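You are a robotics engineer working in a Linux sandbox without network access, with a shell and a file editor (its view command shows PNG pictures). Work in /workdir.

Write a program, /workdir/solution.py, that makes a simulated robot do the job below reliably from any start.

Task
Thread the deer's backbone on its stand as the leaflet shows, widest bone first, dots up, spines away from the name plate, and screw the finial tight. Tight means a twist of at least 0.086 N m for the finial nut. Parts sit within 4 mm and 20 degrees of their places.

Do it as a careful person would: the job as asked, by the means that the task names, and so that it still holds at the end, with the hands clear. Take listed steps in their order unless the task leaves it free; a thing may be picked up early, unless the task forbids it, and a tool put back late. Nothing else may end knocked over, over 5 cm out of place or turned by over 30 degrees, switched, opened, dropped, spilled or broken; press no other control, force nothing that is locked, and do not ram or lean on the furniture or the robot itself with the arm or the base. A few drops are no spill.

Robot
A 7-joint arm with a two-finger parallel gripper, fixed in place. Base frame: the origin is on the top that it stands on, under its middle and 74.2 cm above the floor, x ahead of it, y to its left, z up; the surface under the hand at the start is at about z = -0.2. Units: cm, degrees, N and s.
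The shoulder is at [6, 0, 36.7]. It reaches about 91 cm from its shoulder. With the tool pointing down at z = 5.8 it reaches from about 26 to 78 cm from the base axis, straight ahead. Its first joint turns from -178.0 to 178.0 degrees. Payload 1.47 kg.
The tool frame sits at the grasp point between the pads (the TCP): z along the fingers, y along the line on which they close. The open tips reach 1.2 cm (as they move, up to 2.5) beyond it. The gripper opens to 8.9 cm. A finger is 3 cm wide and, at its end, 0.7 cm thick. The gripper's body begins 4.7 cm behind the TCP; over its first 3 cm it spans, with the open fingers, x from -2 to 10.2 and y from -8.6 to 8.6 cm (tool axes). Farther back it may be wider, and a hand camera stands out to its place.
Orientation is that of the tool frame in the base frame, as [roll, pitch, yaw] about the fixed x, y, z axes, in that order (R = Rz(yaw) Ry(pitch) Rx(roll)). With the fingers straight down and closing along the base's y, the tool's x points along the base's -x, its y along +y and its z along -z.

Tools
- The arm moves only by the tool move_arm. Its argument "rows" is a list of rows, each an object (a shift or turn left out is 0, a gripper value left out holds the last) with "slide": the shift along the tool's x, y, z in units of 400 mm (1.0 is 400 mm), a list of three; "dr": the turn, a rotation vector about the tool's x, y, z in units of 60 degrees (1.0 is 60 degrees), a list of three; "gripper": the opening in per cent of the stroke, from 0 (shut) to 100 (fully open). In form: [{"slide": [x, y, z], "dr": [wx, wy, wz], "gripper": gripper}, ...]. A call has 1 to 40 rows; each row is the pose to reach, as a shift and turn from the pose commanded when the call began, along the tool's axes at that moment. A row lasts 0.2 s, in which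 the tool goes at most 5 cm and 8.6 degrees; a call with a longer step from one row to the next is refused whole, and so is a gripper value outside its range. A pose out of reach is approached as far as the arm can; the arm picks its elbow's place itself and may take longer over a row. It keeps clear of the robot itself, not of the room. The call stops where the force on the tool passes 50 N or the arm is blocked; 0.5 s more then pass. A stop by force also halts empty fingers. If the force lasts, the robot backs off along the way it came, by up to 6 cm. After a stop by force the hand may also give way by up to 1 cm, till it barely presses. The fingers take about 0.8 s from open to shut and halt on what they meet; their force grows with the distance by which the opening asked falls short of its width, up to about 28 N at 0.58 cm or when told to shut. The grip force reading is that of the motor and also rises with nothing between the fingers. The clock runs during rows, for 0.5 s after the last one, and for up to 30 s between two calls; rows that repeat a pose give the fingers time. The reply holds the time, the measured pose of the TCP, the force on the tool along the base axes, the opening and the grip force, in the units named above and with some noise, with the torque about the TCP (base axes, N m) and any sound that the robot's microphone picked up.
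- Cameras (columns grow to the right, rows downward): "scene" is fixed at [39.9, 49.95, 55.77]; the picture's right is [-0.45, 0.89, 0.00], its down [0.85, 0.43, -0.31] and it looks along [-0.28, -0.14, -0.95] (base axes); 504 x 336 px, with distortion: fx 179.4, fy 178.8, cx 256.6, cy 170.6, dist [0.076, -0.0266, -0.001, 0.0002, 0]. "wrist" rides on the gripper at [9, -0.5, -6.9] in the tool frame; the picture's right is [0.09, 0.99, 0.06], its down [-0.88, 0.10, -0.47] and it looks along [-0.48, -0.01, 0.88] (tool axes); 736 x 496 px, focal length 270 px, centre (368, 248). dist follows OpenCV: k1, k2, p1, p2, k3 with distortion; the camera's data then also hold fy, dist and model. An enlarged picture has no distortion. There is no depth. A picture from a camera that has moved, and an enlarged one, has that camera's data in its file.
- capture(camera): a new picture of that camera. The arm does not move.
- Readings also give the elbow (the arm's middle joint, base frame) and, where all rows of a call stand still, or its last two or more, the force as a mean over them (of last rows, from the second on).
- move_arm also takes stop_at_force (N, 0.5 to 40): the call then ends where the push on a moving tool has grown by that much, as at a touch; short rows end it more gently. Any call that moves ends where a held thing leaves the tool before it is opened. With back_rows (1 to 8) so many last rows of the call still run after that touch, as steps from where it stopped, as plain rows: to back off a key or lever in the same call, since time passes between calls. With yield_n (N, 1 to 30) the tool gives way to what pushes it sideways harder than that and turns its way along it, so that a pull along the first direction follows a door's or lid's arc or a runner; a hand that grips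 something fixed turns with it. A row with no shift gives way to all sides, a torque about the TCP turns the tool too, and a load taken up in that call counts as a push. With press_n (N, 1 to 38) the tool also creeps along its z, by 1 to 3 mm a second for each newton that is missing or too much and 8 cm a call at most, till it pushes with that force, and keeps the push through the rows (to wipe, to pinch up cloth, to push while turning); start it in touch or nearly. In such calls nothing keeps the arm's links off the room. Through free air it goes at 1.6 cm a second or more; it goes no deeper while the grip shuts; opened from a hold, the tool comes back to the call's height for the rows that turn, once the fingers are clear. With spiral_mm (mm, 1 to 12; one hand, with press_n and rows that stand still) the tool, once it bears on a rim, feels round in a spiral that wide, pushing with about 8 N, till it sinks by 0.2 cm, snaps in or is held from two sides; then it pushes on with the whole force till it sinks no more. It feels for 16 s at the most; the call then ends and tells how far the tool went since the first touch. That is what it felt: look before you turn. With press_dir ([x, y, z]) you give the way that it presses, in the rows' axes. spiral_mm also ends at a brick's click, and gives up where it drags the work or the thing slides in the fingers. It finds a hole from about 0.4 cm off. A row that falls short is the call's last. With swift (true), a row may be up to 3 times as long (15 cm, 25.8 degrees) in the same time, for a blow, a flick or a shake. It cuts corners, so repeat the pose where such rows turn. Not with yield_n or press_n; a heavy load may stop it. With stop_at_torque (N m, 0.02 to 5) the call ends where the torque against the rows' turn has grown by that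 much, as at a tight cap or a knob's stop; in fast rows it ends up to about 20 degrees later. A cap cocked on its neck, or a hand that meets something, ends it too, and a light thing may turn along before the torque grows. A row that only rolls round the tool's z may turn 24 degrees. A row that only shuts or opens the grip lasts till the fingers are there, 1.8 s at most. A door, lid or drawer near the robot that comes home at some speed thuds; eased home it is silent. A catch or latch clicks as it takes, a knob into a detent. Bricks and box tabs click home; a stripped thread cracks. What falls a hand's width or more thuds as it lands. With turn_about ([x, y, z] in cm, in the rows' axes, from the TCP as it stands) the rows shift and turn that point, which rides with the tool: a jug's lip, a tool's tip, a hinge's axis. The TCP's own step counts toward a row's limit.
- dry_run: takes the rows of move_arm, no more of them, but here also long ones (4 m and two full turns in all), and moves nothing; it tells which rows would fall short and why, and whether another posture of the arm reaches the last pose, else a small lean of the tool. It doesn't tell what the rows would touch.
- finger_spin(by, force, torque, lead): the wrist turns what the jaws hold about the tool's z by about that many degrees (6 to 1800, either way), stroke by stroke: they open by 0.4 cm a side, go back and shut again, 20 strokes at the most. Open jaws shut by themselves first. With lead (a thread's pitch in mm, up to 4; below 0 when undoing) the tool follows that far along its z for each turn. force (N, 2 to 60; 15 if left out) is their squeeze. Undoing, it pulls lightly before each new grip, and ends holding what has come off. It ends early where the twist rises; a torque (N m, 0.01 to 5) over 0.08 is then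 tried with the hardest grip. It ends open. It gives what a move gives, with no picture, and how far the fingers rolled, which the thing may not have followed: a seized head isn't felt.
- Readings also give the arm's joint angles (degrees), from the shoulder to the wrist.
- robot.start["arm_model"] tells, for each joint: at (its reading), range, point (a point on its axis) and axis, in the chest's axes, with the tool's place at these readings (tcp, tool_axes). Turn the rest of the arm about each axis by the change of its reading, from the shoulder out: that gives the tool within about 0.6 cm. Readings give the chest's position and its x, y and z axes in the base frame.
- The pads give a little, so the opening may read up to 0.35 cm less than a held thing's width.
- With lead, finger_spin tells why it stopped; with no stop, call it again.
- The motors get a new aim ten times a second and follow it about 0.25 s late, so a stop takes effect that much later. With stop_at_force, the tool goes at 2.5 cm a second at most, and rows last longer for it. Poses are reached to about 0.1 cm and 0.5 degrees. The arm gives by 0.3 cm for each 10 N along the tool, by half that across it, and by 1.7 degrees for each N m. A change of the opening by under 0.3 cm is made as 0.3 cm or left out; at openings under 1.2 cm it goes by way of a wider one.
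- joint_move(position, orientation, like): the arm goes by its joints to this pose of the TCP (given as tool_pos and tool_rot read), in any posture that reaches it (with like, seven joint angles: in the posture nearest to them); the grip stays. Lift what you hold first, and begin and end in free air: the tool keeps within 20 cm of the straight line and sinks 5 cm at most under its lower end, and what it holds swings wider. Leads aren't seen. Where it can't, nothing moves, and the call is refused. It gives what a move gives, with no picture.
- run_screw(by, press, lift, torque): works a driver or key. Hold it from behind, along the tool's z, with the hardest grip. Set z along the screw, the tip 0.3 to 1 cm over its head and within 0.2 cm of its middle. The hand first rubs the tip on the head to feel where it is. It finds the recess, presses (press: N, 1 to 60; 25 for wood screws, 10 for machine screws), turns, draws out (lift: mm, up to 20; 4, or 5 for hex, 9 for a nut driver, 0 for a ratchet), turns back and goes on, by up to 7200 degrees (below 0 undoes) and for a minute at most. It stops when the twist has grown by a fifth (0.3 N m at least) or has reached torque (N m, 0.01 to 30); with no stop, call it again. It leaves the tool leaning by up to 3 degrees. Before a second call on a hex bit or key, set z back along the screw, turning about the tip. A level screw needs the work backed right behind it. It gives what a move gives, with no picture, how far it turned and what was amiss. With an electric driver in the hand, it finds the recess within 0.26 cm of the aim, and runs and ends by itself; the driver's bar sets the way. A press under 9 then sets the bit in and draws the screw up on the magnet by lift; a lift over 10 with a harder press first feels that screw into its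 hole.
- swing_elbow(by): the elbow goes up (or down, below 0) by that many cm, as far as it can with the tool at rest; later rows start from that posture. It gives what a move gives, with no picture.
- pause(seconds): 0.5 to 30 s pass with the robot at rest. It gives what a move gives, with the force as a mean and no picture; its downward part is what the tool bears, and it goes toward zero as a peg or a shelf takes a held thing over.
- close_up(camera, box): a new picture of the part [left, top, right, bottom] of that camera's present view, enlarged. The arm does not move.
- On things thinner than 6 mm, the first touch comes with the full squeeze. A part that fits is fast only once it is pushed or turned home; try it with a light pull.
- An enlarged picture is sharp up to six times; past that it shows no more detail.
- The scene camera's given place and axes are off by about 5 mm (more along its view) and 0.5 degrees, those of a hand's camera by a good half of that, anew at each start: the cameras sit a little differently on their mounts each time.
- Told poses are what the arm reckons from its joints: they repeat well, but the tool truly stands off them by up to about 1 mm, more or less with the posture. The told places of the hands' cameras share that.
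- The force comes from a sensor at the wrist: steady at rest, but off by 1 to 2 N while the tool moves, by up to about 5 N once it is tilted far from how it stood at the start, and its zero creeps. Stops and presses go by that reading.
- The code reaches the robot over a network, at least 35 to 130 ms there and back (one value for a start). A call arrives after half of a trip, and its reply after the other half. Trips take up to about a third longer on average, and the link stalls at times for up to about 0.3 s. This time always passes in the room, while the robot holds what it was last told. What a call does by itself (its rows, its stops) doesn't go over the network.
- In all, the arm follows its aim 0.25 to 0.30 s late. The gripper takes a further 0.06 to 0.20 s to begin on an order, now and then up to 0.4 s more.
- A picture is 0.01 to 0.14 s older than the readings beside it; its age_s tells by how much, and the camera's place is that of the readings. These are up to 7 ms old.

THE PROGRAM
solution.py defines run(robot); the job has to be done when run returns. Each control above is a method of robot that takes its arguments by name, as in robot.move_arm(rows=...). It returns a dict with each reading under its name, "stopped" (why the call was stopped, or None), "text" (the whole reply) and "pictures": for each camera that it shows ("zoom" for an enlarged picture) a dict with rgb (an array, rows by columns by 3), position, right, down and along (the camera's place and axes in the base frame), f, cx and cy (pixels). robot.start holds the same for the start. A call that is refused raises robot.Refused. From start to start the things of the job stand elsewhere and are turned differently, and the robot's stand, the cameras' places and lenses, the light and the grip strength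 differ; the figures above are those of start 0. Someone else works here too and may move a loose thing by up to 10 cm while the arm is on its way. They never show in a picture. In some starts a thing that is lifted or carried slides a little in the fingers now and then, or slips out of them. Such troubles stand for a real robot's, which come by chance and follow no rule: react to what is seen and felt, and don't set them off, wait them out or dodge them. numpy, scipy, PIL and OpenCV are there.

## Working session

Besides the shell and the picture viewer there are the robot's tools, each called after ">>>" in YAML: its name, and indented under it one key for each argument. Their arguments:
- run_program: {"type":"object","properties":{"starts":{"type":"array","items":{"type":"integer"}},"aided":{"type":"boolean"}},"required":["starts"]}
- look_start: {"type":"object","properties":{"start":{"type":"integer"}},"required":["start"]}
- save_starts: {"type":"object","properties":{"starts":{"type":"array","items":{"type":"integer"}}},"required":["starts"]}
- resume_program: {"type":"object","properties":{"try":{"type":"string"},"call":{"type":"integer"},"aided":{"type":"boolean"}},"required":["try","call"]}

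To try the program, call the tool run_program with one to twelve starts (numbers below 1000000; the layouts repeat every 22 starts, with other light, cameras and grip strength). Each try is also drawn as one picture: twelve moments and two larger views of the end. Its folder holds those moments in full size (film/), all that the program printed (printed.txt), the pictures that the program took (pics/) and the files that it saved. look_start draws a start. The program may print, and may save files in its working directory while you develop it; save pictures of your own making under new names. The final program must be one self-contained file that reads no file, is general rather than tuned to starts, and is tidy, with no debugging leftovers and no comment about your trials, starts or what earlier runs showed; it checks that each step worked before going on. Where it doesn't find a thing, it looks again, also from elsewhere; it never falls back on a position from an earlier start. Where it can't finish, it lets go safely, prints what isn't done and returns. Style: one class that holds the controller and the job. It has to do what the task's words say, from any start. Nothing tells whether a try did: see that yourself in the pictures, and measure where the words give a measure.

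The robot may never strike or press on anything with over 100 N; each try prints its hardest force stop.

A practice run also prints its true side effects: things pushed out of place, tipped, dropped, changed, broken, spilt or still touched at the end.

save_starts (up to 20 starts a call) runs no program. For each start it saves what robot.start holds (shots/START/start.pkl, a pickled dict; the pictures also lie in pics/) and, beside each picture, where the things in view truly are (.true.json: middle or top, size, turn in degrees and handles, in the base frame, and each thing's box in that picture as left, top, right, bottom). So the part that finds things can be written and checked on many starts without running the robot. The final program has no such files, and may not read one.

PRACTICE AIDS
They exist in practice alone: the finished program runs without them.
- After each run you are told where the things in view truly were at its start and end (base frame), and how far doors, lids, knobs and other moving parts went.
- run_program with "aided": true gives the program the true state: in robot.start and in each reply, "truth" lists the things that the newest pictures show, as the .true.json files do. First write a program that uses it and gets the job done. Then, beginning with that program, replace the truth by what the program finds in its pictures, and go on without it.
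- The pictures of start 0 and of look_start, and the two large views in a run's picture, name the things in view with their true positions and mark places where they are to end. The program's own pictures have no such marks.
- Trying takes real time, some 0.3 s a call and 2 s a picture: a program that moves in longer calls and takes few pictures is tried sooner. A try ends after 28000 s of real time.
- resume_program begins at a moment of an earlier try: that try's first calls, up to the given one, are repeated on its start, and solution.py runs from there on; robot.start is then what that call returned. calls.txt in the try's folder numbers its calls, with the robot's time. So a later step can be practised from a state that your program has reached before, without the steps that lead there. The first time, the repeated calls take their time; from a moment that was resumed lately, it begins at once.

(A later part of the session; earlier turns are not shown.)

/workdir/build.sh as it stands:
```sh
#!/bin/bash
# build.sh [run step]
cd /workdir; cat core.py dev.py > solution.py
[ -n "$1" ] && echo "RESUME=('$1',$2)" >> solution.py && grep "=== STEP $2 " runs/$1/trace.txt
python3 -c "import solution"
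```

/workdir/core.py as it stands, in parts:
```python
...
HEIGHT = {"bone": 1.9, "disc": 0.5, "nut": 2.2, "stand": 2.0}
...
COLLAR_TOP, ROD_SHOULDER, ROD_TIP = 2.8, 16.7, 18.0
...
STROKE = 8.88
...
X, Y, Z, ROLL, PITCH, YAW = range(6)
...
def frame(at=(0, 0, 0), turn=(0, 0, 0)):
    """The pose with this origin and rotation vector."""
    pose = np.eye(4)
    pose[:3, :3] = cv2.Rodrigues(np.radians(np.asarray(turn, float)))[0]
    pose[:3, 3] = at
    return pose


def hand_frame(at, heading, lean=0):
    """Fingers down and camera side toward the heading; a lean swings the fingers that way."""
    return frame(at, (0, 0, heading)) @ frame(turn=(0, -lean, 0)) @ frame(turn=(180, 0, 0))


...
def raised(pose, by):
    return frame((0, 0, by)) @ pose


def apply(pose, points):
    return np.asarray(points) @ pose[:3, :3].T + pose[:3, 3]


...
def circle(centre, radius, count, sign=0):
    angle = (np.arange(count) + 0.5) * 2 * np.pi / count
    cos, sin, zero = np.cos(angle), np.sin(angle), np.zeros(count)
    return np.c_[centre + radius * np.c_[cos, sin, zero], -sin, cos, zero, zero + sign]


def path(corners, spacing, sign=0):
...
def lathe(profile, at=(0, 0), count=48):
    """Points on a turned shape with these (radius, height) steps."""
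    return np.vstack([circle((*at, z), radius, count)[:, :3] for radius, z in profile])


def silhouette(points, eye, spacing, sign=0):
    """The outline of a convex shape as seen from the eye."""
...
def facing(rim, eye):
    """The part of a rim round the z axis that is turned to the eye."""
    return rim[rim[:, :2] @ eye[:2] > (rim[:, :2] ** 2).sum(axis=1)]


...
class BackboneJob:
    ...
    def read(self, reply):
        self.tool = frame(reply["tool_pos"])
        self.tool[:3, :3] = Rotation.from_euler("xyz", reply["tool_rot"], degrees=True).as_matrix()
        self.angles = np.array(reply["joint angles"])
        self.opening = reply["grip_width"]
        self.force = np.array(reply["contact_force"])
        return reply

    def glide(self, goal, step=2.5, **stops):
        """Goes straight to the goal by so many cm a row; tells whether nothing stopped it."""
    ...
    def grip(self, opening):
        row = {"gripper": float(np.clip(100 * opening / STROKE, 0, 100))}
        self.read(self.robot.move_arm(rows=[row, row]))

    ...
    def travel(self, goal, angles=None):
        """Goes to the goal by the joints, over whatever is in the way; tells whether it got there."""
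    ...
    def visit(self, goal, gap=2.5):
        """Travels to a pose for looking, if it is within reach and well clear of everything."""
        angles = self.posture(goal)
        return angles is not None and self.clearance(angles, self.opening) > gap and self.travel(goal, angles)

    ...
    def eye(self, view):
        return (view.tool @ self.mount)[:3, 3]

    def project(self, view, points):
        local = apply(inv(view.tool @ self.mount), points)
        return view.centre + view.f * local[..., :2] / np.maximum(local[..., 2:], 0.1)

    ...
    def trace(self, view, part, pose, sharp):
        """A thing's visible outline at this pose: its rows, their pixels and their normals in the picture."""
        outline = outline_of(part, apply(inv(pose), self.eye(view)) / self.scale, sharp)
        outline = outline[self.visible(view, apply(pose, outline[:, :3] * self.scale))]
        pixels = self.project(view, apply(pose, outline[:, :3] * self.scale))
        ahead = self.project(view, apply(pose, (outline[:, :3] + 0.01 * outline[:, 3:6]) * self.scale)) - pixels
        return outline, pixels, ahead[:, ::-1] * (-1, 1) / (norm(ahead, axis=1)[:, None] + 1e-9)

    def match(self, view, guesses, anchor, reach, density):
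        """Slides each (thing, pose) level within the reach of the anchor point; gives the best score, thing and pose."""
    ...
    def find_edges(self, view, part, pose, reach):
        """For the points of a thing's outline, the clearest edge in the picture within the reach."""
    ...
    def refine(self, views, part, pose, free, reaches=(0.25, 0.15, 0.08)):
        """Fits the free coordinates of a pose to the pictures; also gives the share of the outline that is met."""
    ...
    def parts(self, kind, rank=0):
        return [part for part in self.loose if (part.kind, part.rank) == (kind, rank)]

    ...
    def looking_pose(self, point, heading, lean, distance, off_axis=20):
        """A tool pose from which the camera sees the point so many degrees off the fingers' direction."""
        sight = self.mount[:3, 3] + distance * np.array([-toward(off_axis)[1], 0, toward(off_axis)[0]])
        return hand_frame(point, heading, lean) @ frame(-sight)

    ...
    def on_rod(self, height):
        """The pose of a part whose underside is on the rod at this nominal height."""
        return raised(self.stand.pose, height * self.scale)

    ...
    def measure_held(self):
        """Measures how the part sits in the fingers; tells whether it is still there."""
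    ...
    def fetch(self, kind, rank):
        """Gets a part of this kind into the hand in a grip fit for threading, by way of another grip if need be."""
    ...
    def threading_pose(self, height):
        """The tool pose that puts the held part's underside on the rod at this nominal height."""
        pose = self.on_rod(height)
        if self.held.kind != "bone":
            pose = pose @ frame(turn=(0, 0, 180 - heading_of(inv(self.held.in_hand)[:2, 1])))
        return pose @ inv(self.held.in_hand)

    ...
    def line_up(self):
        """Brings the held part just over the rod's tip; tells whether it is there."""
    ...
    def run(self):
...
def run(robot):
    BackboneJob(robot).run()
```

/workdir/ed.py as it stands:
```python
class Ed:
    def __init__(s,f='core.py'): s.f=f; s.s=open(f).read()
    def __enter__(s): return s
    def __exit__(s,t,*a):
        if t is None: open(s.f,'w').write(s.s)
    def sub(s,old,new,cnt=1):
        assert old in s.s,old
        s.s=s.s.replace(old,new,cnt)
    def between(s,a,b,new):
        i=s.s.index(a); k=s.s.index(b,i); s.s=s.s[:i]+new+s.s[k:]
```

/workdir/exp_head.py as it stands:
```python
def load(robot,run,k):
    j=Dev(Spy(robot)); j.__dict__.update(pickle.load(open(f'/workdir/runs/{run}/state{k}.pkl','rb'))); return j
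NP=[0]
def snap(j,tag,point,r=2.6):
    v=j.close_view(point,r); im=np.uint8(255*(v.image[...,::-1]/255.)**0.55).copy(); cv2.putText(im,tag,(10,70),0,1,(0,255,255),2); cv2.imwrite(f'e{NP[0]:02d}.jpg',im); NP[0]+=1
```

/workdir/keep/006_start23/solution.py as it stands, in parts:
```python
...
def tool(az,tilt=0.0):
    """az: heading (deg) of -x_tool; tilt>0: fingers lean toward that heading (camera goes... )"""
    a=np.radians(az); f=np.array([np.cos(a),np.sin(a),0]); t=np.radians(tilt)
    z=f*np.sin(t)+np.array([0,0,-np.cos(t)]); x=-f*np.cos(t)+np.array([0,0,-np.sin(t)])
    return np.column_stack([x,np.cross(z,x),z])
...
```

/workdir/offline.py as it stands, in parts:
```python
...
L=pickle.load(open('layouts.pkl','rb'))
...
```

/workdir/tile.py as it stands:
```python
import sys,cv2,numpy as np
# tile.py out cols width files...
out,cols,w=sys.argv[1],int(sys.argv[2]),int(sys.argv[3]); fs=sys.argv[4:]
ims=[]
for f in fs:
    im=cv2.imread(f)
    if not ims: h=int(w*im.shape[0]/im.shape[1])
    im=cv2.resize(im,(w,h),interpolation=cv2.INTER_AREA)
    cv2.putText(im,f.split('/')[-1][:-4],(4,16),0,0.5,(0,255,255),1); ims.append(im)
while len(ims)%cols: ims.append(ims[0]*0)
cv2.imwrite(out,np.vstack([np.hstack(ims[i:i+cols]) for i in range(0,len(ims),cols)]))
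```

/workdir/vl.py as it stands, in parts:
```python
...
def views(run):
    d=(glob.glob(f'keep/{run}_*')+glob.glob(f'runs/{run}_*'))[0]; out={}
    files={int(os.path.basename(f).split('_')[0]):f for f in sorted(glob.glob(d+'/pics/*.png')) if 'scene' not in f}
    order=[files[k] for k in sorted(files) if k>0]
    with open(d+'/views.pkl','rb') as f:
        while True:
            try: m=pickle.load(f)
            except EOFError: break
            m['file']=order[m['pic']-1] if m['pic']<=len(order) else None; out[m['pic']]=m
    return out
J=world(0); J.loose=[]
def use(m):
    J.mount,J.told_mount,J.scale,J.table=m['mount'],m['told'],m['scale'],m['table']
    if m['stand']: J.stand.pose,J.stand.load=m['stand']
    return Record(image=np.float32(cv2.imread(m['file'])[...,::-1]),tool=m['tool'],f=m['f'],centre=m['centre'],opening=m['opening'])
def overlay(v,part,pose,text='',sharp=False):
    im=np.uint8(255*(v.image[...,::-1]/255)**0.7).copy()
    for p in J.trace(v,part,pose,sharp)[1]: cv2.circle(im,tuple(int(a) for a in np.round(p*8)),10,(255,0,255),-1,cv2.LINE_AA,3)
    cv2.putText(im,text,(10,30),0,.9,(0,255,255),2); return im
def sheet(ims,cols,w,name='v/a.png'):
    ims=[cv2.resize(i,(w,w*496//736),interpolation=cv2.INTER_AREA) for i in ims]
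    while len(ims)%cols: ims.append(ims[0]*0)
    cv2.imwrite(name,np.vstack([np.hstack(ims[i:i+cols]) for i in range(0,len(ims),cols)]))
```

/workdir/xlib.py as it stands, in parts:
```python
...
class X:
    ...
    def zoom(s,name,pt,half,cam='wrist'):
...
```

```bash
cd /workdir && cat > /tmp/e.py <<'EOF'
from ed import Ed
with Ed() as e:
    e.between('            pose = view.tool @ part.in_hand\n', '            if quality > 0.4:', '''            last = view.tool @ part.in_hand
            free = {"bone": (X, Y, Z, ROLL, PITCH, YAW), "disc": (X, Y, Z, ROLL, PITCH), "nut": (X, Y, Z)}[part.kind]
            fits = [self.refine([view], part, last, free, (0.15, 0.08, 0.05))]
            if fits[0][1] < 0.75:
                slid = self.match(view, [(part, last)], apply(last, (0, 0, HEIGHT[part.kind])), 1.0, 12)[2]
                fits.append(self.refine([view], part, slid, free, (0.25, 0.15, 0.08, 0.05)))
            pose, quality = max(fits, key=lambda fit: fit[1])
''')
EOF
PYTHONPATH=. python3 /tmp/e.py && ./build.sh
```

```text
(no output)
```

>>> run_program:
  starts: [14,17,18]

```text
start 14: the program ran to its end; ended at 536 s after 385 calls; force stops 0; side effects: none; picture: runs/014_start14/film.png
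truly, at the start (base frame, cm): red-dotted vertebra middle [73.4, 18.0, 0.5], turned 64.0 degrees; felt disc middle [36.9, -15.8, 1.4], turned -139.0 degrees; orange-dotted vertebra middle [16.9, -19.7, 0.5], turned -55.0 degrees; felt disc middle [33.3, -18.9, 1.4], turned -139.0 degrees; yellow-dotted vertebra middle [35.5, 14.5, 0.5], turned 89.0 degrees; felt disc middle [29.7, -22.1, 1.4], turned -139.0 degrees; green-dotted vertebra middle [60.6, 36.2, 0.5], turned 16.0 degrees; felt disc middle [26.0, -25.3, 1.4], turned -139.0 degrees; blue-dotted vertebra middle [49.1, 20.8, 0.5], turned -138.0 degrees; felt disc middle [22.4, -28.5, 1.4], turned -139.0 degrees; purple-dotted vertebra middle [61.1, 10.4, 0.5], turned 111.0 degrees; finial nut middle [37.3, -4.8, 0.6], turned 47.0 degrees; backbone stand middle [43.6, 3.1, 8.0], turned -143.0 degrees
truly, at the end (base frame, cm): red-dotted vertebra middle [44.4, 2.0, 3.3], turned -143.0 degrees; orange-dotted vertebra middle [44.4, 2.0, 5.5], turned -143.0 degrees; yellow-dotted vertebra middle [44.3, 2.1, 7.8], turned -143.0 degrees; green-dotted vertebra middle [44.3, 2.1, 10.0], turned -143.0 degrees; felt disc middle [43.6, 3.1, 13.3], turned -33.0 degrees; blue-dotted vertebra middle [44.3, 2.2, 12.2], turned -143.0 degrees; purple-dotted vertebra middle [44.2, 2.2, 14.4], turned -143.0 degrees; finial nut middle [42.7, 6.0, 2.8], turned -132.0 degrees; backbone stand middle [43.6, 3.1, 8.0], turned -143.0 degrees; backbone leaflet middle [57.5, -19.3, 12.3], turned -147.0 degrees; disc board middle [29.7, -22.1, 0.8], turned -139.0 degrees
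The backbone is threaded and the finial is tight.
real 799 s

start 17: the program ran to its end; ended at 143 s after 114 calls; force stops 0; side effects: bb orange is still touched; picture: runs/014_start17/film.png
truly, at the start (base frame, cm): red-dotted vertebra middle [43.7, 49.0, 0.7], turned 0.0 degrees; felt disc middle [46.5, 12.0, 1.6], turned -104.0 degrees; orange-dotted vertebra middle [24.1, -8.3, 0.7], turned 43.0 degrees; felt disc middle [45.3, 7.3, 1.6], turned -104.0 degrees; yellow-dotted vertebra middle [20.0, 27.5, 0.7], turned -100.0 degrees; felt disc middle [44.1, 2.5, 1.6], turned -104.0 degrees; green-dotted vertebra middle [25.9, 46.4, 0.7], turned -88.0 degrees; felt disc middle [42.9, -2.2, 1.6], turned -104.0 degrees; blue-dotted vertebra middle [35.3, 59.8, 0.7], turned -150.0 degrees; felt disc middle [41.6, -6.9, 1.6], turned -104.0 degrees; purple-dotted vertebra middle [43.9, 61.0, 0.7], turned 103.0 degrees; finial nut middle [46.1, 18.5, 0.8], turned 170.0 degrees; backbone stand middle [34.0, 28.9, 8.3], turned -89.0 degrees
truly, at the end (base frame, cm): red-dotted vertebra middle [35.4, 28.9, 3.5], turned -89.0 degrees; felt disc middle [34.1, 28.9, 4.7], turned -43.0 degrees; orange-dotted vertebra middle [24.1, -8.3, 5.7], turned 44.0 degrees; felt disc middle [45.3, 7.3, 1.6], turned -104.0 degrees; yellow-dotted vertebra middle [20.0, 27.5, 0.7], turned -100.0 degrees; felt disc middle [44.1, 2.5, 1.6], turned -104.0 degrees; green-dotted vertebra middle [25.9, 46.4, 0.7], turned -88.0 degrees; felt disc middle [42.9, -2.2, 1.6], turned -104.0 degrees; blue-dotted vertebra middle [35.3, 59.8, 0.7], turned -150.0 degrees; felt disc middle [41.6, -6.9, 1.6], turned -104.0 degrees; purple-dotted vertebra middle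 [43.9, 61.0, 0.7], turned 103.0 degrees; finial nut middle [46.1, 18.5, 0.8], turned 170.0 degrees; disc board middle [44.1, 2.5, 1.0], turned -104.0 degrees; backbone stand middle [34.0, 28.9, 8.3], turned -89.0 degrees
Stopped at bone 2: it would not go on the rod. Not done: bone 2, felt disc 2, bone 3, felt disc 3, bone 4, felt disc 4, bone 5, felt disc 5, bone 6, the finial.
real 144 s

start 18: the program ran to its end; ended at 686 s after 707 calls; force stops 0; side effects: none; picture: runs/014_start18/film.png
truly, at the start (base frame, cm): red-dotted vertebra middle [37.5, -35.0, 0.5], turned -163.0 degrees; felt disc middle [61.3, -13.4, 1.4], turned -69.0 degrees; orange-dotted vertebra middle [39.4, 13.0, 0.5], turned 175.0 degrees; felt disc middle [63.0, -18.0, 1.4], turned -69.0 degrees; yellow-dotted vertebra middle [35.3, -17.5, 0.5], turned 35.0 degrees; felt disc middle [64.8, -22.6, 1.4], turned -69.0 degrees; green-dotted vertebra middle [52.5, -0.4, 0.5], turned -49.0 degrees; felt disc middle [66.6, -27.2, 1.4], turned -69.0 degrees; blue-dotted vertebra middle [22.7, 7.1, 0.5], turned 162.0 degrees; felt disc middle [68.4, -31.8, 1.4], turned -69.0 degrees; purple-dotted vertebra middle [25.1, -13.9, 0.5], turned -83.0 degrees; finial nut middle [58.9, -47.7, 0.6], turned -29.0 degrees; backbone stand middle [44.7, -10.3, 8.1], turned -37.0 degrees
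truly, at the end (base frame, cm): red-dotted vertebra middle [45.6, -9.3, 3.3], turned -38.0 degrees; felt disc middle [42.4, -7.1, 1.9], turned -132.0 degrees; orange-dotted vertebra middle [45.6, -9.3, 5.6], turned -37.0 degrees; yellow-dotted vertebra middle [45.5, -9.3, 7.9], turned -37.0 degrees; green-dotted vertebra middle [45.4, -9.4, 10.2], turned -38.0 degrees; purple-dotted vertebra middle [25.1, -13.9, 0.5], turned -83.0 degrees; backbone leaflet middle [63.0, 12.9, 12.2], turned -47.0 degrees
Stopped at felt disc 5: it could not be picked up. Not done: felt disc 5, bone 6, the finial.
real 817 s
```

```bash
cd /workdir; ./tr.sh 014_start14 13 2>/dev/null | head -5; cat > tr.sh <<'EOF'
#!/bin/bash
# tr.sh run[_startN] step [laststep] : condensed trace
r=$(ls -d /workdir/runs/$1 /workdir/runs/$1_* 2>/dev/null | head -1); e=${3:-$2}
sed -n "/=== STEP $2 /,/=== STEP $((e+1)) /p" $r/trace.txt | grep -v -e "^  match" -e "refine stand" -e "reachable" | sed -e "s/\['mean force[^']*'\]*//" -e "s/'stop_at_force'/sf/" -e "s/move_arm/mv/" -e "s/; the commanded pose.*//" -e 's/ tilt 0.0//' | cut -c1-${W:-170}
EOF
W=400 ./tr.sh 014_start14 13
```

```text
=== STEP 13 after call 360
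> screw_finial
> fetch nut 0
> pick nut0 [37.15 -4.87 -0.34] yaw 0.0 [3]
   #361 t479.1 mv 2  [50.17, 1.8, 23.81] F [-0.3, 0.2, -0.2] Tz 0.0 w 3.67 0.1  
   #362 t480.7 joint_move   [37.09, -4.93, 25.98] F [0.4, -0.3, 0.1] Tz 0.0 w 3.67 0.0 q [-10 -26   0 153   0  52 -99]  
   #363 t482.3 joint_move   [37.1, -4.9, 7.53] F [-0.6, -0.2, -0.6] Tz 0.0 w 3.67 0.0 q [ -9  10   0 160   0  10 -99]  
   #364 t483.4 pause  {'seconds': 0.5} [37.14, -4.9, 7.54] F [-0.2, -0.1, -0.3] Tz 0.0 w 3.67 0.1  
  refine nut pic[126] q0.80 [37.25 -4.83 -0.38] yaw 0.0 d [ 0.01 -0.05 -0.04]
< inspect nut0 [37.26 -4.8  -0.34] yaw 0.0 (0.8s)
> lift nut0 [37.26 -4.8  -0.34] yaw 0.0 
   #366 t484.8 mv 3  [37.31, -4.76, 5.05] F [0.0, 0.0, 0.6] Tz 0.01 w 3.67 0.1  
   #367 t487.1 mv 8 {sf: 5} [37.24, -4.77, 2.54] F [-0.1, 0.3, 0.3] Tz 0.0 w 3.67 0.1  
   #368 t488.5 mv 2  [37.24, -4.77, 2.55] F [-0.2, 0.3, 0.1] Tz 0.0 w 2.3 28.0  
   #369 t490.5 mv 7  [37.27, -4.78, 3.88] F [-0.5, 0.0, -0.6] Tz 0.0 w 2.3 27.7  
   #370 t492.1 mv 5  [37.29, -4.82, 7.48] F [-0.3, -0.2, -0.2] Tz 0.0 w 2.3 28.1  
  refine nut pic[127] q0.68 [37.27 -5.1   4.4 ] yaw -0.0 d [ 0.01 -0.26 -0.19]
  refine nut pic[127] q0.70 [37.27 -5.1   4.4 ] yaw -0.0 d [ 0.01 -0.26 -0.19]
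held True ([-0.287, 0.021, 3.078], 'axis', array([0.1, 0.1]))
< lift True (8.4s)
< pick  (12.9s)
< fetch None (13.0s)
   #372 t493.4 joint_move   [37.32, -4.81, 14.09] F [0.0, 0.1, -0.3] Tz 0.0 w 2.3 27.8 q [-10  -6   1 160   0  25 -99]  
   #373 t495.0 joint_move   [50.29, 1.78, 23.89] F [-0.2, -0.2, -0.5] Tz 0.0 w 2.3 27.9 q [  -3    2    5  130    0   48 -125]  
< inspect stand0 [43.58  3.06 -0.34] yaw 37.0 (0.8s)
   #376 t496.9 mv 5  [42.99, -3.65, 23.76] F [0.0, 0.3, -0.7] Tz 0.0 w 2.3 27.7  
  refine tip pic[129, 130] q0.71 [43.61  3.05 -0.23] yaw -143.0 d [-0.01 -0.02  0.03]
< locate_rod True (7.2s)
  refine nut pic[131] q0.69 [43.17 -3.86 20.67] yaw 37.0 d [ 0. -0. -0.]
  refine nut pic[131] q0.69 [43.17 -3.85 20.67] yaw 37.0 d [ 0.07 -0.1   0.  ]
held True ([-0.289, 0.023, 3.08], 'axis', array([0.1, 0.1]))
   #379 t498.7 mv 4  [43.36, 3.34, 22.18] F [-0.4, 0.0, -0.3] Tz 0.0 w 2.3 28.0  
   #380 t499.8 mv 2  [43.33, 3.2, 19.86] F [-0.3, -0.3, -0.5] Tz 0.0 w 2.3 27.9  
  refine nut pic[132] q0.66 [43.52  2.98 16.75] yaw 37.0 d [ 0.   -0.01 -0.01]
  refine nut pic[132] q0.68 [43.52  2.97 16.74] yaw 37.0 d [ 0.08 -0.12 -0.02]
held True ([-0.312, 0.022, 3.103], 'axis', array([0.1, 0.1]))
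   #382 t500.9 mv 2  [43.43, 3.23, 19.72] F [-0.5, 0.0, -0.6] Tz 0.0 w 2.3 28.1  
   #383 t503.8 mv 26 {sf: 3} [43.46, 3.25, 19.23] F [-0.3, 0.6, 0.0] Tz 0.0 w 2.3 27.6 STOP stopped in row 11: the force on the tool changed by as much as was asked
   #384 t533.8 finger_spin  {'by': 1800, 'force': 15, 'torque': 0.11, 'lead': 0.7} [43.51, 3.28, 19.8] F [-0.4, 0.4, 0.0] Tz 0.01 w 0.0 22.7 STOP the grip shut on nothing , 'heard: thud', 'fingers rolled: 306.0', 'strokes: 3', 'stopped: the grip shut on nothing']
   #385 t536.5 mv 10  [43.53, 3.23, 26.34] F [-0.5, 0.0, 0.2] Tz 0.0 w 0.0 22.6  
< screw_finial None (207.7s)
```

View /workdir/runs/014_start14/film.png

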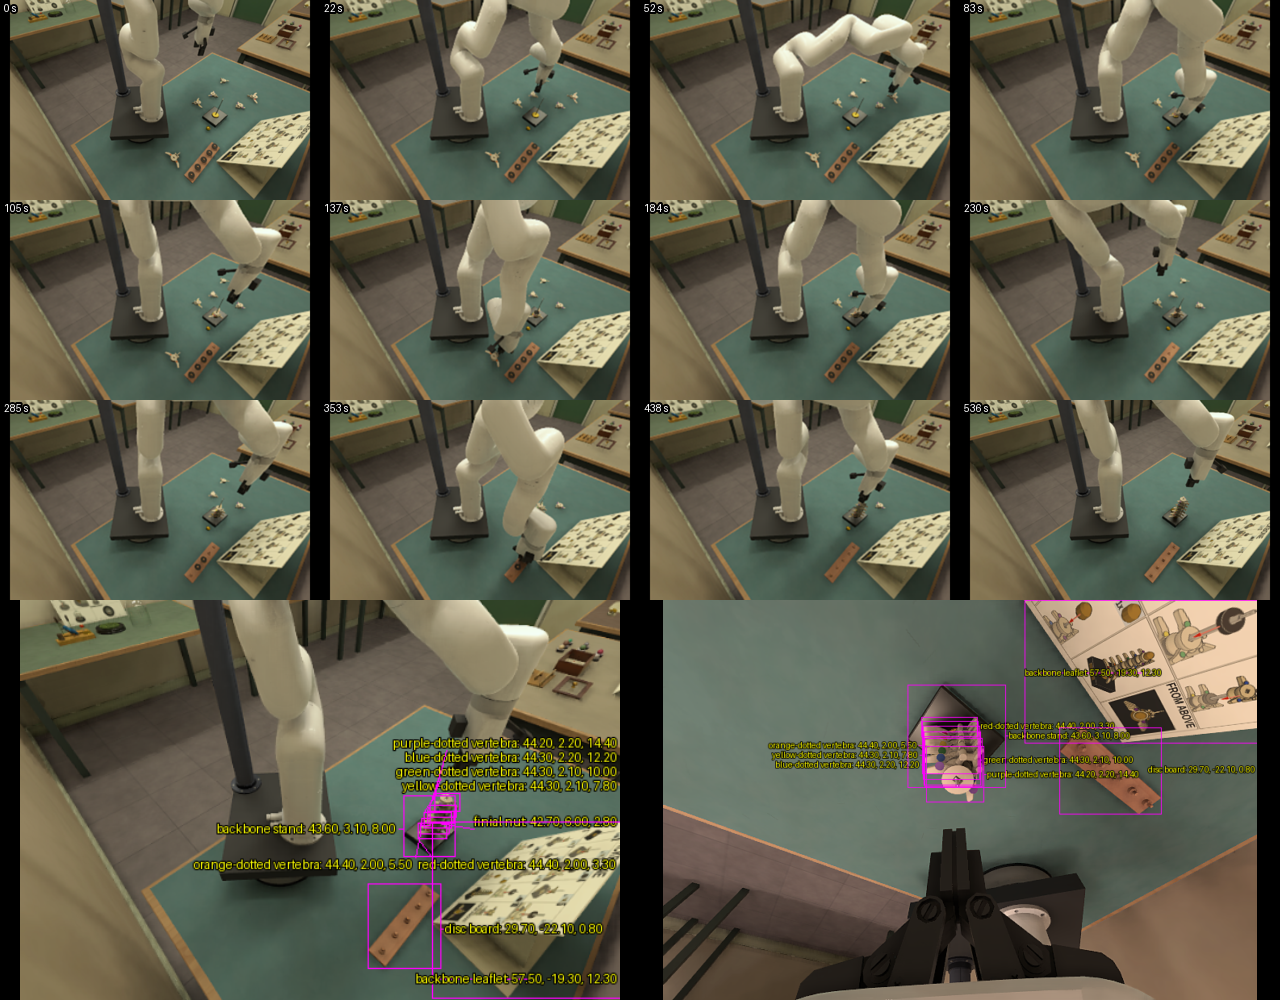

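```bash
cd /workdir && cp -r runs/014_start14 runs/014_start17 runs/014_start18 keep/ && du -sh keep && df -h . | tail -1 && python3 tile.py v/a.png 2 736 runs/014_start14/o126_nut.jpg runs/014_start14/o127_nut.jpg runs/014_start14/o130_tip.jpg runs/014_start14/o132_nut.jpg
```

```text
430M	keep
/dev/vda        252G  2.7G   79G   4% /
```

View /workdir/v/a.png

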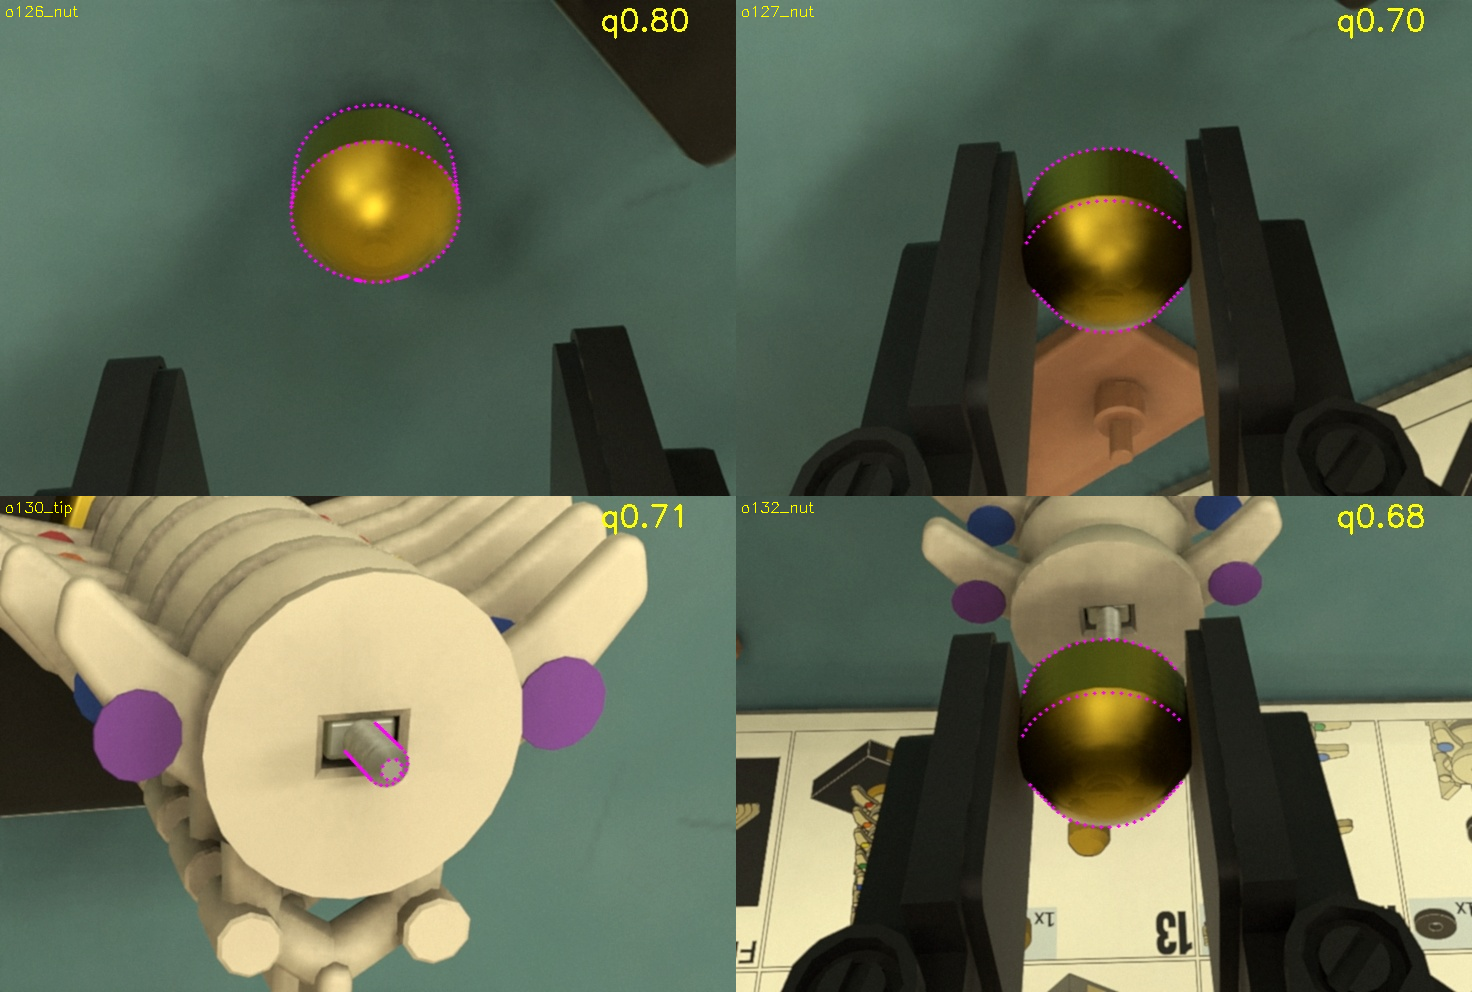

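```bash
cd /workdir && cat > exp.py <<'EOF'
def run(robot):
    j=load(robot,'014_start14',13)
    nut=j.parts('nut')[0]; c=nut.pose[:3,3]+(0.1,0.07,1.0)
    j.grip(STROKE)
    for heading,lean,dist,off in ((-90,0,14,20),(-100,25,14,22),(-130,0,14,45),(180,0,17,55),(170,-20,14,48),(150,-25,15,52),(-90,-25,15,52),(-60,-30,15,50),(120,-10,16,50),(-30,-25,15,50)):
        ok=j.visit(j.looking_pose(c,heading,lean,dist,off),0.8) if apply(j.looking_pose(c,heading,lean,dist,off),[(1.5,0,1.3),(-1.5,0,1.3)])[:,2].min()>j.table+0.5 else 'low'
        print(heading,lean,ok)
        if ok is True:
            j.read(j.robot.pause(seconds=0.5)); snap(j,f'{heading} {lean}',c,1.9)
EOF
cat core.py dev.py exp_head.py exp.py > solution.py
```

```text
(no output)
```

>>> resume_program:
  try: "014_start14"
  call: 360

```text
start 14: the program ran to its end; ended at 491 s after 9 calls; force stops 0; side effects: none; picture: runs/015_start14/film.png
truly, at the start (base frame, cm): red-dotted vertebra middle [73.4, 18.0, 0.5], turned 64.0 degrees; felt disc middle [36.9, -15.8, 1.4], turned -139.0 degrees; orange-dotted vertebra middle [16.9, -19.7, 0.5], turned -55.0 degrees; felt disc middle [33.3, -18.9, 1.4], turned -139.0 degrees; yellow-dotted vertebra middle [35.5, 14.5, 0.5], turned 89.0 degrees; felt disc middle [29.7, -22.1, 1.4], turned -139.0 degrees; green-dotted vertebra middle [60.6, 36.2, 0.5], turned 16.0 degrees; felt disc middle [26.0, -25.3, 1.4], turned -139.0 degrees; blue-dotted vertebra middle [49.1, 20.8, 0.5], turned -138.0 degrees; felt disc middle [22.4, -28.5, 1.4], turned -139.0 degrees; purple-dotted vertebra middle [61.1, 10.4, 0.5], turned 111.0 degrees; finial nut middle [37.3, -4.8, 0.6], turned 47.0 degrees; backbone stand middle [43.6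, 3.1, 8.0], turned -143.0 degrees
truly, at the end (base frame, cm): red-dotted vertebra middle [44.4, 2.0, 3.3], turned -143.0 degrees; felt disc middle [43.6, 3.1, 4.4], turned -95.0 degrees; orange-dotted vertebra middle [44.4, 2.0, 5.5], turned -143.0 degrees; yellow-dotted vertebra middle [44.3, 2.1, 7.8], turned -143.0 degrees; green-dotted vertebra middle [44.3, 2.1, 10.0], turned -143.0 degrees; blue-dotted vertebra middle [44.3, 2.2, 12.2], turned -143.0 degrees; purple-dotted vertebra middle [44.2, 2.2, 14.4], turned -143.0 degrees; finial nut middle [37.3, -4.8, 0.6], turned 47.0 degrees; backbone stand middle [43.6, 3.1, 8.0], turned -143.0 degrees; disc board middle [29.7, -22.1, 0.8], turned -139.0 degrees; backbone leaflet middle [57.5, -19.3, 12.3], turned -147.0 degrees
-90 0 False
-100 25 False
-130 0 True
180 0 True
170 -20 False
150 -25 low
-90 -25 low
-60 -30 False
120 -10 False
-30 -25 False
```

```bash
cd /workdir && cat > exp.py <<'EOF'
def run(robot):
    j=load(robot,'014_start14',13)
    nut=j.parts('nut')[0]
    j.fetch('nut',0)
    g=hand_frame((48,24,j.tool[2,3]-5),0)
    print(j.travel(raised(g,5))); j.glide(raised(g,1)); j.glide(g,0.2,stop_at_force=3); j.grip(STROKE); c=apply(j.tool,(0,0,1.9)); j.held=None; j.glide(raised(g,10))
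    for heading,lean,dist,off in ((0,0,14,20),(0,25,14,24),(0,0,14,38),(0,0,16,52),(0,-15,15,45),(0,-28,16,45),(30,-33,17,46),(-40,-30,16,45),(120,-20,16,46)):
        ok=j.visit(j.looking_pose(c,heading,lean,dist,off),0.3) if apply(j.looking_pose(c,heading,lean,dist,off),[(1.5,0,1.3),(-1.5,0,1.3)])[:,2].min()>j.table+0.5 else 'low'
        print(heading,lean,ok)
        if ok is True:
            j.read(j.robot.pause(seconds=0.5)); snap(j,f'{heading} {lean}',c,1.9)
    print(c)
EOF
cat core.py dev.py exp_head.py exp.py > solution.py
```

```text
(no output)
```

>>> resume_program:
  try: "014_start14"
  call: 360

```text
start 14: the program ran to its end; ended at 530 s after 45 calls; force stops 0; side effects: none; picture: runs/016_start14/film.png
truly, at the start (base frame, cm): red-dotted vertebra middle [73.4, 18.0, 0.5], turned 64.0 degrees; felt disc middle [36.9, -15.8, 1.4], turned -139.0 degrees; orange-dotted vertebra middle [16.9, -19.7, 0.5], turned -55.0 degrees; felt disc middle [33.3, -18.9, 1.4], turned -139.0 degrees; yellow-dotted vertebra middle [35.5, 14.5, 0.5], turned 89.0 degrees; felt disc middle [29.7, -22.1, 1.4], turned -139.0 degrees; green-dotted vertebra middle [60.6, 36.2, 0.5], turned 16.0 degrees; felt disc middle [26.0, -25.3, 1.4], turned -139.0 degrees; blue-dotted vertebra middle [49.1, 20.8, 0.5], turned -138.0 degrees; felt disc middle [22.4, -28.5, 1.4], turned -139.0 degrees; purple-dotted vertebra middle [61.1, 10.4, 0.5], turned 111.0 degrees; finial nut middle [37.3, -4.8, 0.6], turned 47.0 degrees; backbone stand middle [43.6, 3.1, 8.0], turned -143.0 degrees
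truly, at the end (base frame, cm): red-dotted vertebra middle [44.4, 2.0, 3.3], turned -143.0 degrees; orange-dotted vertebra middle [44.4, 2.0, 5.5], turned -143.0 degrees; felt disc middle [43.6, 3.0, 6.6], turned -73.0 degrees; yellow-dotted vertebra middle [44.3, 2.1, 7.8], turned -143.0 degrees; green-dotted vertebra middle [44.3, 2.1, 10.0], turned -143.0 degrees; blue-dotted vertebra middle [44.3, 2.2, 12.2], turned -143.0 degrees; felt disc middle [43.6, 3.0, 8.9], turned -48.0 degrees; purple-dotted vertebra middle [44.2, 2.2, 14.4], turned -143.0 degrees; finial nut middle [48.1, 24.1, 0.6], turned -42.0 degrees; backbone stand middle [43.6, 3.1, 8.0], turned -143.0 degrees
True
0 0 True
0 25 True
0 0 True
0 0 True
0 -15 True
0 -28 True
30 -33 True
-40 -30 True
120 -20 True
[48.01 23.97  0.69]
```

```bash
cd /workdir && cp -r runs/016_start14 keep/ && python3 tile.py v/a.png 3 520 runs/016_start14/e0*.jpg; ls runs/016_start14/pics
```

```text
404_zoom.json
404_zoom.png
405_wrist.json
405_wrist.png
410_zoom.json
410_zoom.png
416_zoom.json
416_zoom.png
426_zoom.json
426_zoom.png
429_zoom.json
429_zoom.png
432_zoom.json
432_zoom.png
435_zoom.json
435_zoom.png
438_zoom.json
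438_zoom.png
441_zoom.json
441_zoom.png
444_zoom.json
444_zoom.png
447_zoom.json
447_zoom.png
450_zoom.json
450_zoom.png
```

View /workdir/v/a.png

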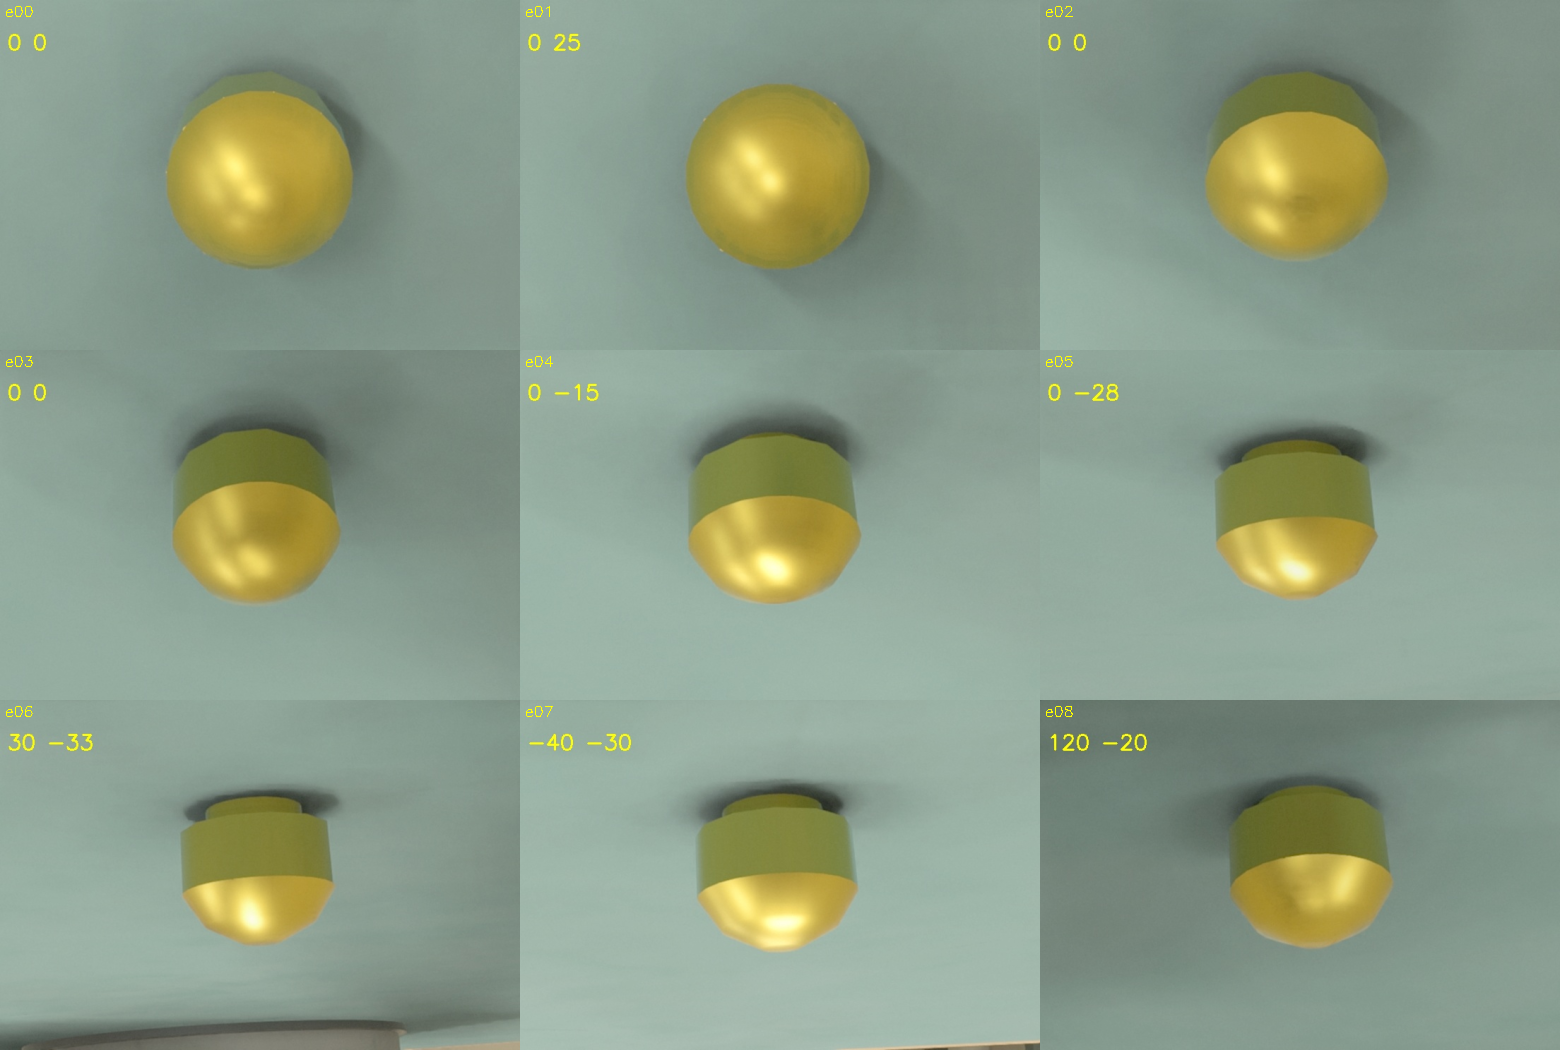

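```bash
cd /workdir && cat > t3.py <<'EOF'
from vl import *
import json
d='keep/016_start14'; ms=[]
with open(d+'/views.pkl','rb') as f:
    while True:
        try: ms.append(pickle.load(f))
        except EOFError: break
files=sorted(glob.glob(d+'/pics/*zoom.png'))[-len(ms):]
for m,f in zip(ms,files): m['file']=f
vs=[use(m) for m in ms[-9:]]; print(J.scale,J.table)
part=Record(kind='nut',rank=0)
pose,q=J.refine(vs,part,frame((48.05,24.05,J.table)),(X,Y)); print(pose[:3,3],q)
def shape(p):
    z0,z1,rb,rr,r2,z2,r3,z3,z4,ph=p
    body=np.vstack([apply(frame(turn=(0,0,ph)),lathe([(rb,z)],count=12)) for z in (z0,z1)])
    return np.vstack([body,lathe([(rr,z1),(r2,z2),(r3,z3),(.01,z4)])]),circle((0,0,z1),rr,64)
def lines(p,v,pose):
    S,rim=shape(p); eye=apply(inv(pose),J.eye(v))/J.scale
    return np.vstack([silhouette(S,eye,0.06),facing(rim,eye)])
from scipy.spatial import cKDTree
best=None
for ph in (0,10,20):
    p=np.array([.3,1.35,1.25,1.25,.85,1.95,.3,2.18,2.2,ph]); x=np.r_[p,pose[:3,3]]
    for reach in (.12,.08,.05,.04):
        obs=[]
        for v in vs:
            core.outline_of=lambda *a: lines(x[:10],v,frame(x[10:]))
            obs.append(J.find_edges(v,part,frame(x[10:]),reach))
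        def res(y):
            out=[]
            for e in obs:
                T=frame(y[10:]); L=lines(y[:10],e.view,T); a=J.project(e.view,apply(T,L[:,:3]*J.scale)); b=J.project(e.view,apply(T,(L[:,:3]+.01*L[:,3:6])*J.scale))-a
                n=b[:,::-1]*(-1,1)/norm(b,axis=1)[:,None]; i=cKDTree(a).query(e.pixels)[1]
                out.append(((e.pixels-a[i])*n[i]).sum(1)*norm(e.normals,axis=1))
            return np.r_[np.concatenate(out),10*(y[12]-J.table)]
        r=least_squares(res,x,loss='cauchy',f_scale=reach/4,x_scale=[1]*9+[30,1,1,1],diff_step=None,max_nfev=20); x=r.x
    np.set_printoptions(precision=3); print(x,r.cost,np.median(abs(r.fun)))
    if best is None or r.cost<best[0]: best=(r.cost,x)
x=best[1]; ims=[]
for v in vs[::2]+[vs[3]]:
    core.outline_of=lambda *a: lines(x[:10],v,frame(x[10:]))[::2]
    ims.append(overlay(v,part,frame(x[10:]))[74:422,110:626])
sheet(ims,3,520)
EOF
python3 t3.py
```

```text
0.9202713479483672 -0.34343115338101693
[48.04 24.07 -0.34] 0.48023715415019763
[ 0.324  1.33   1.256  1.254  0.88   1.853  0.36   2.122  2.186  4.369 48.054 24.081 -0.343] 0.08158230347019667 0.011923261901277816
[-15.146 -14.14    1.255   1.253   0.886 -13.622   0.357 -13.346 -13.283   4.205  48.054  24.084  13.892] 0.08240847732238006 0.011688910872086154
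[ 8.798  9.803  1.255  1.254  0.885 10.321  0.36  10.597 10.659  4.295 48.055 24.082 -8.142] 0.08118354389488402 0.011678181931425037
```

View /workdir/v/a.png

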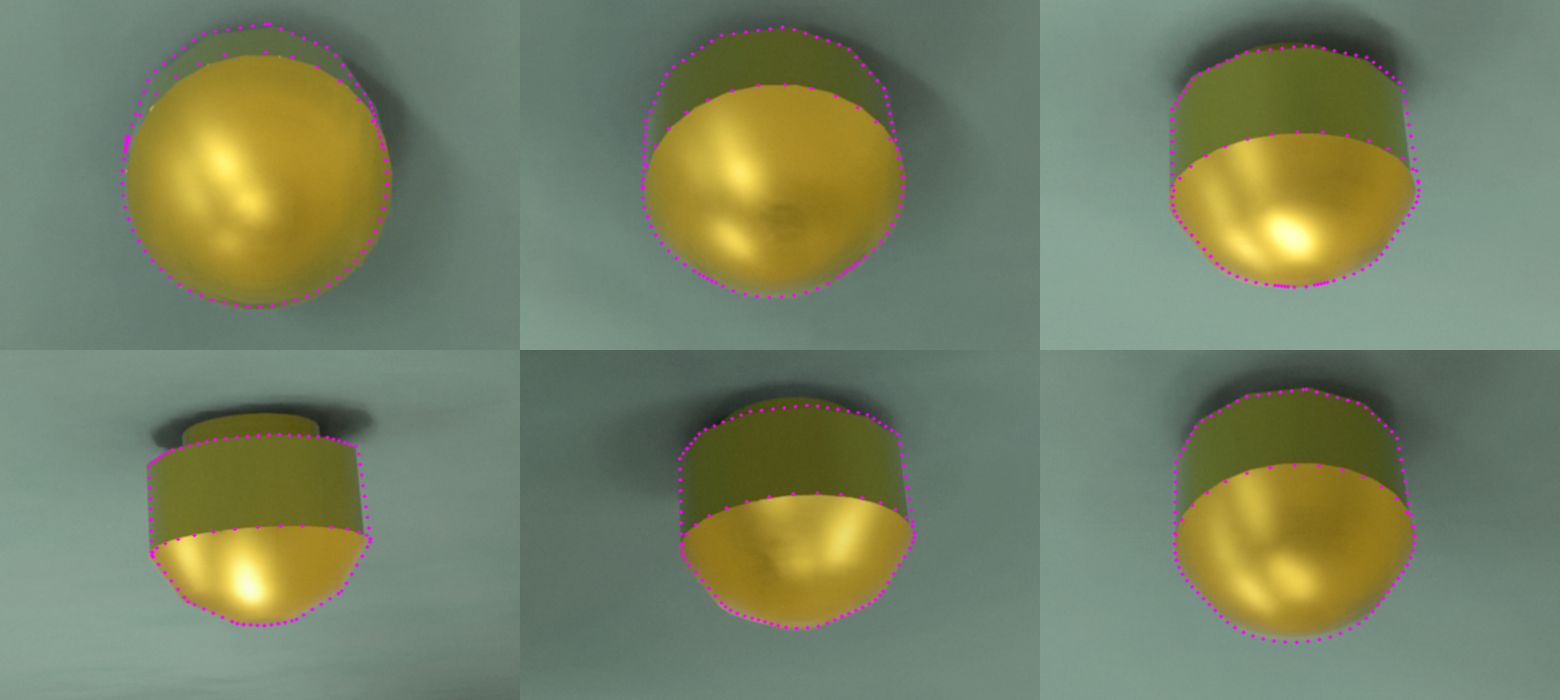

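```bash
cd /workdir && cat > /tmp/e.py <<'EOF'
from ed import Ed
with Ed() as e:
    e.between('NUT_SOLID =', 'BASE_SOLID =', '''NUT_SOLID = lathe([(0.8, 0), (1.225, 0.32), (1.225, 0.65), (1.225, 1.0), (1.245, 1.33), (0.88, 1.85), (0.36, 2.12), (0.01, 2.19)])
''')
    e.sub("circle((0, 0, 1.4), 1.25, 64)","circle((0, 0, 1.33), 1.245, 64)")
EOF
PYTHONPATH=. python3 /tmp/e.py; cat > t2.py <<'EOF'
from vl import *
V=views('014_start14'.replace('_start14','')) if 0 else None
import vl
def views2(d):
    out={}; order=[f for f in sorted(glob.glob(d+'/pics/*.png')) if 'scene' not in f and not os.path.basename(f).startswith('000')]
    with open(d+'/views.pkl','rb') as f:
        while True:
            try: m=pickle.load(f)
            except EOFError: break
            m['file']=order[m['pic']-1]; out[m['pic']]=m
    return out
V=views2('keep/014_start14')
for first,pics in ((127,(127,131,132)),):
    kind,rank,ih=V[first]['held']; part=Record(kind=kind,rank=rank)
    print(ih[:3,3],V[first]['file'])
    for p in pics:
        v=use(V[p]); o=[]
        for free in ((X,Y),(X,Y,Z),(X,Y,Z,ROLL,PITCH)):
            pose,q=J.refine([v],part,v.tool@ih,free,(0.15,0.08,0.05)); h=inv(v.tool)@pose; o+=[(h-ih)[:3,3],np.degrees(h[:2,2]),'q%.2f'%q]
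        print('  ',p,*o)
EOF
python3 t2.py; ls keep/014_start14/pics | grep -c png;  ls keep/014_start14/pics | grep wrist.png | tr '\n' ' '
```

```text
[-0.03  0.01  2.89] keep/014_start14/pics/414_zoom.png
   127 [-0.06  0.02 -0.  ] [0.1 0.1] q0.87 [ 0.02  0.03 -0.09] [0.1 0.1] q0.99 [-0.02  0.03 -0.06] [ 0.86 -0.07] q0.99
   131 [-0.06  0.02 -0.  ] [0.1 0.1] q0.77 [ 0.03  0.03 -0.09] [0.1 0.1] q0.94 [-0.01  0.03 -0.07] [ 0.64 -0.15] q0.96
   132 [-0.06  0.02 -0.  ] [0.1 0.1] q0.91 [ 0.03  0.03 -0.09] [0.1 0.1] q0.96 [-0.02  0.03 -0.06] [ 0.8  -0.21] q0.96
134
000_wrist.png 001_wrist.png 003_wrist.png 022_wrist.png 
```

```bash
cd /workdir && python3 - <<'EOF'
s=open('vl.py').read()
s=s.replace("d=(glob.glob(f'keep/{run}_*')+glob.glob(f'runs/{run}_*'))[0]","d=(glob.glob(f'keep/{run}')+glob.glob(f'runs/{run}')+glob.glob(f'keep/{run}_*')+glob.glob(f'runs/{run}_*'))[0]")
open('vl.py','w').write(s)
EOF
sed -i 's/"nut": (X, Y, Z)}\[part.kind\]/"nut": (X, Y, Z, ROLL, PITCH)}[part.kind]/' core.py
cat > exp.py <<'EOF'
def run(robot):
    j=load(robot,'014_start14',13)
    j.fetch('nut',0); j.line_up()
    def where():
        p=inv(j.stand.pose)@j.tool@j.held.in_hand; print('nut at',p[:2,3],'h %.2f'%(p[2,3]/j.scale),'F',j.force)
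    where()
    t=time.time()
    j.glide(j.threading_pose(ROD_SHOULDER),0.04,stop_at_force=2); where(); print(time.time()-t)
    j.read(j.robot.pause(seconds=0.5)); where()
    snap(j,'on',j.on_rod(18.5)[:3,3],3)
    j.measure_held(); where()
    st={k:v for k,v in j.__dict__.items() if k!='robot'}; pickle.dump(st,open('state20.pkl','wb')); print('calls',j.robot.n)
    r=j.read(j.robot.move_arm(rows=[{}]*8,press_n=4)); where(); print(r['text'][-300:]); print(time.time()-t)
    r=j.read(j.robot.move_arm(rows=[{'dr':[0,0,k*15/60]} for k in range(1,17)],press_n=4)); where(); print(r['text']); print(time.time()-t)
    snap(j,'turned',j.on_rod(18.5)[:3,3],3)
EOF
cat core.py dev.py exp_head.py exp.py > solution.py
```

```text
(no output)
```

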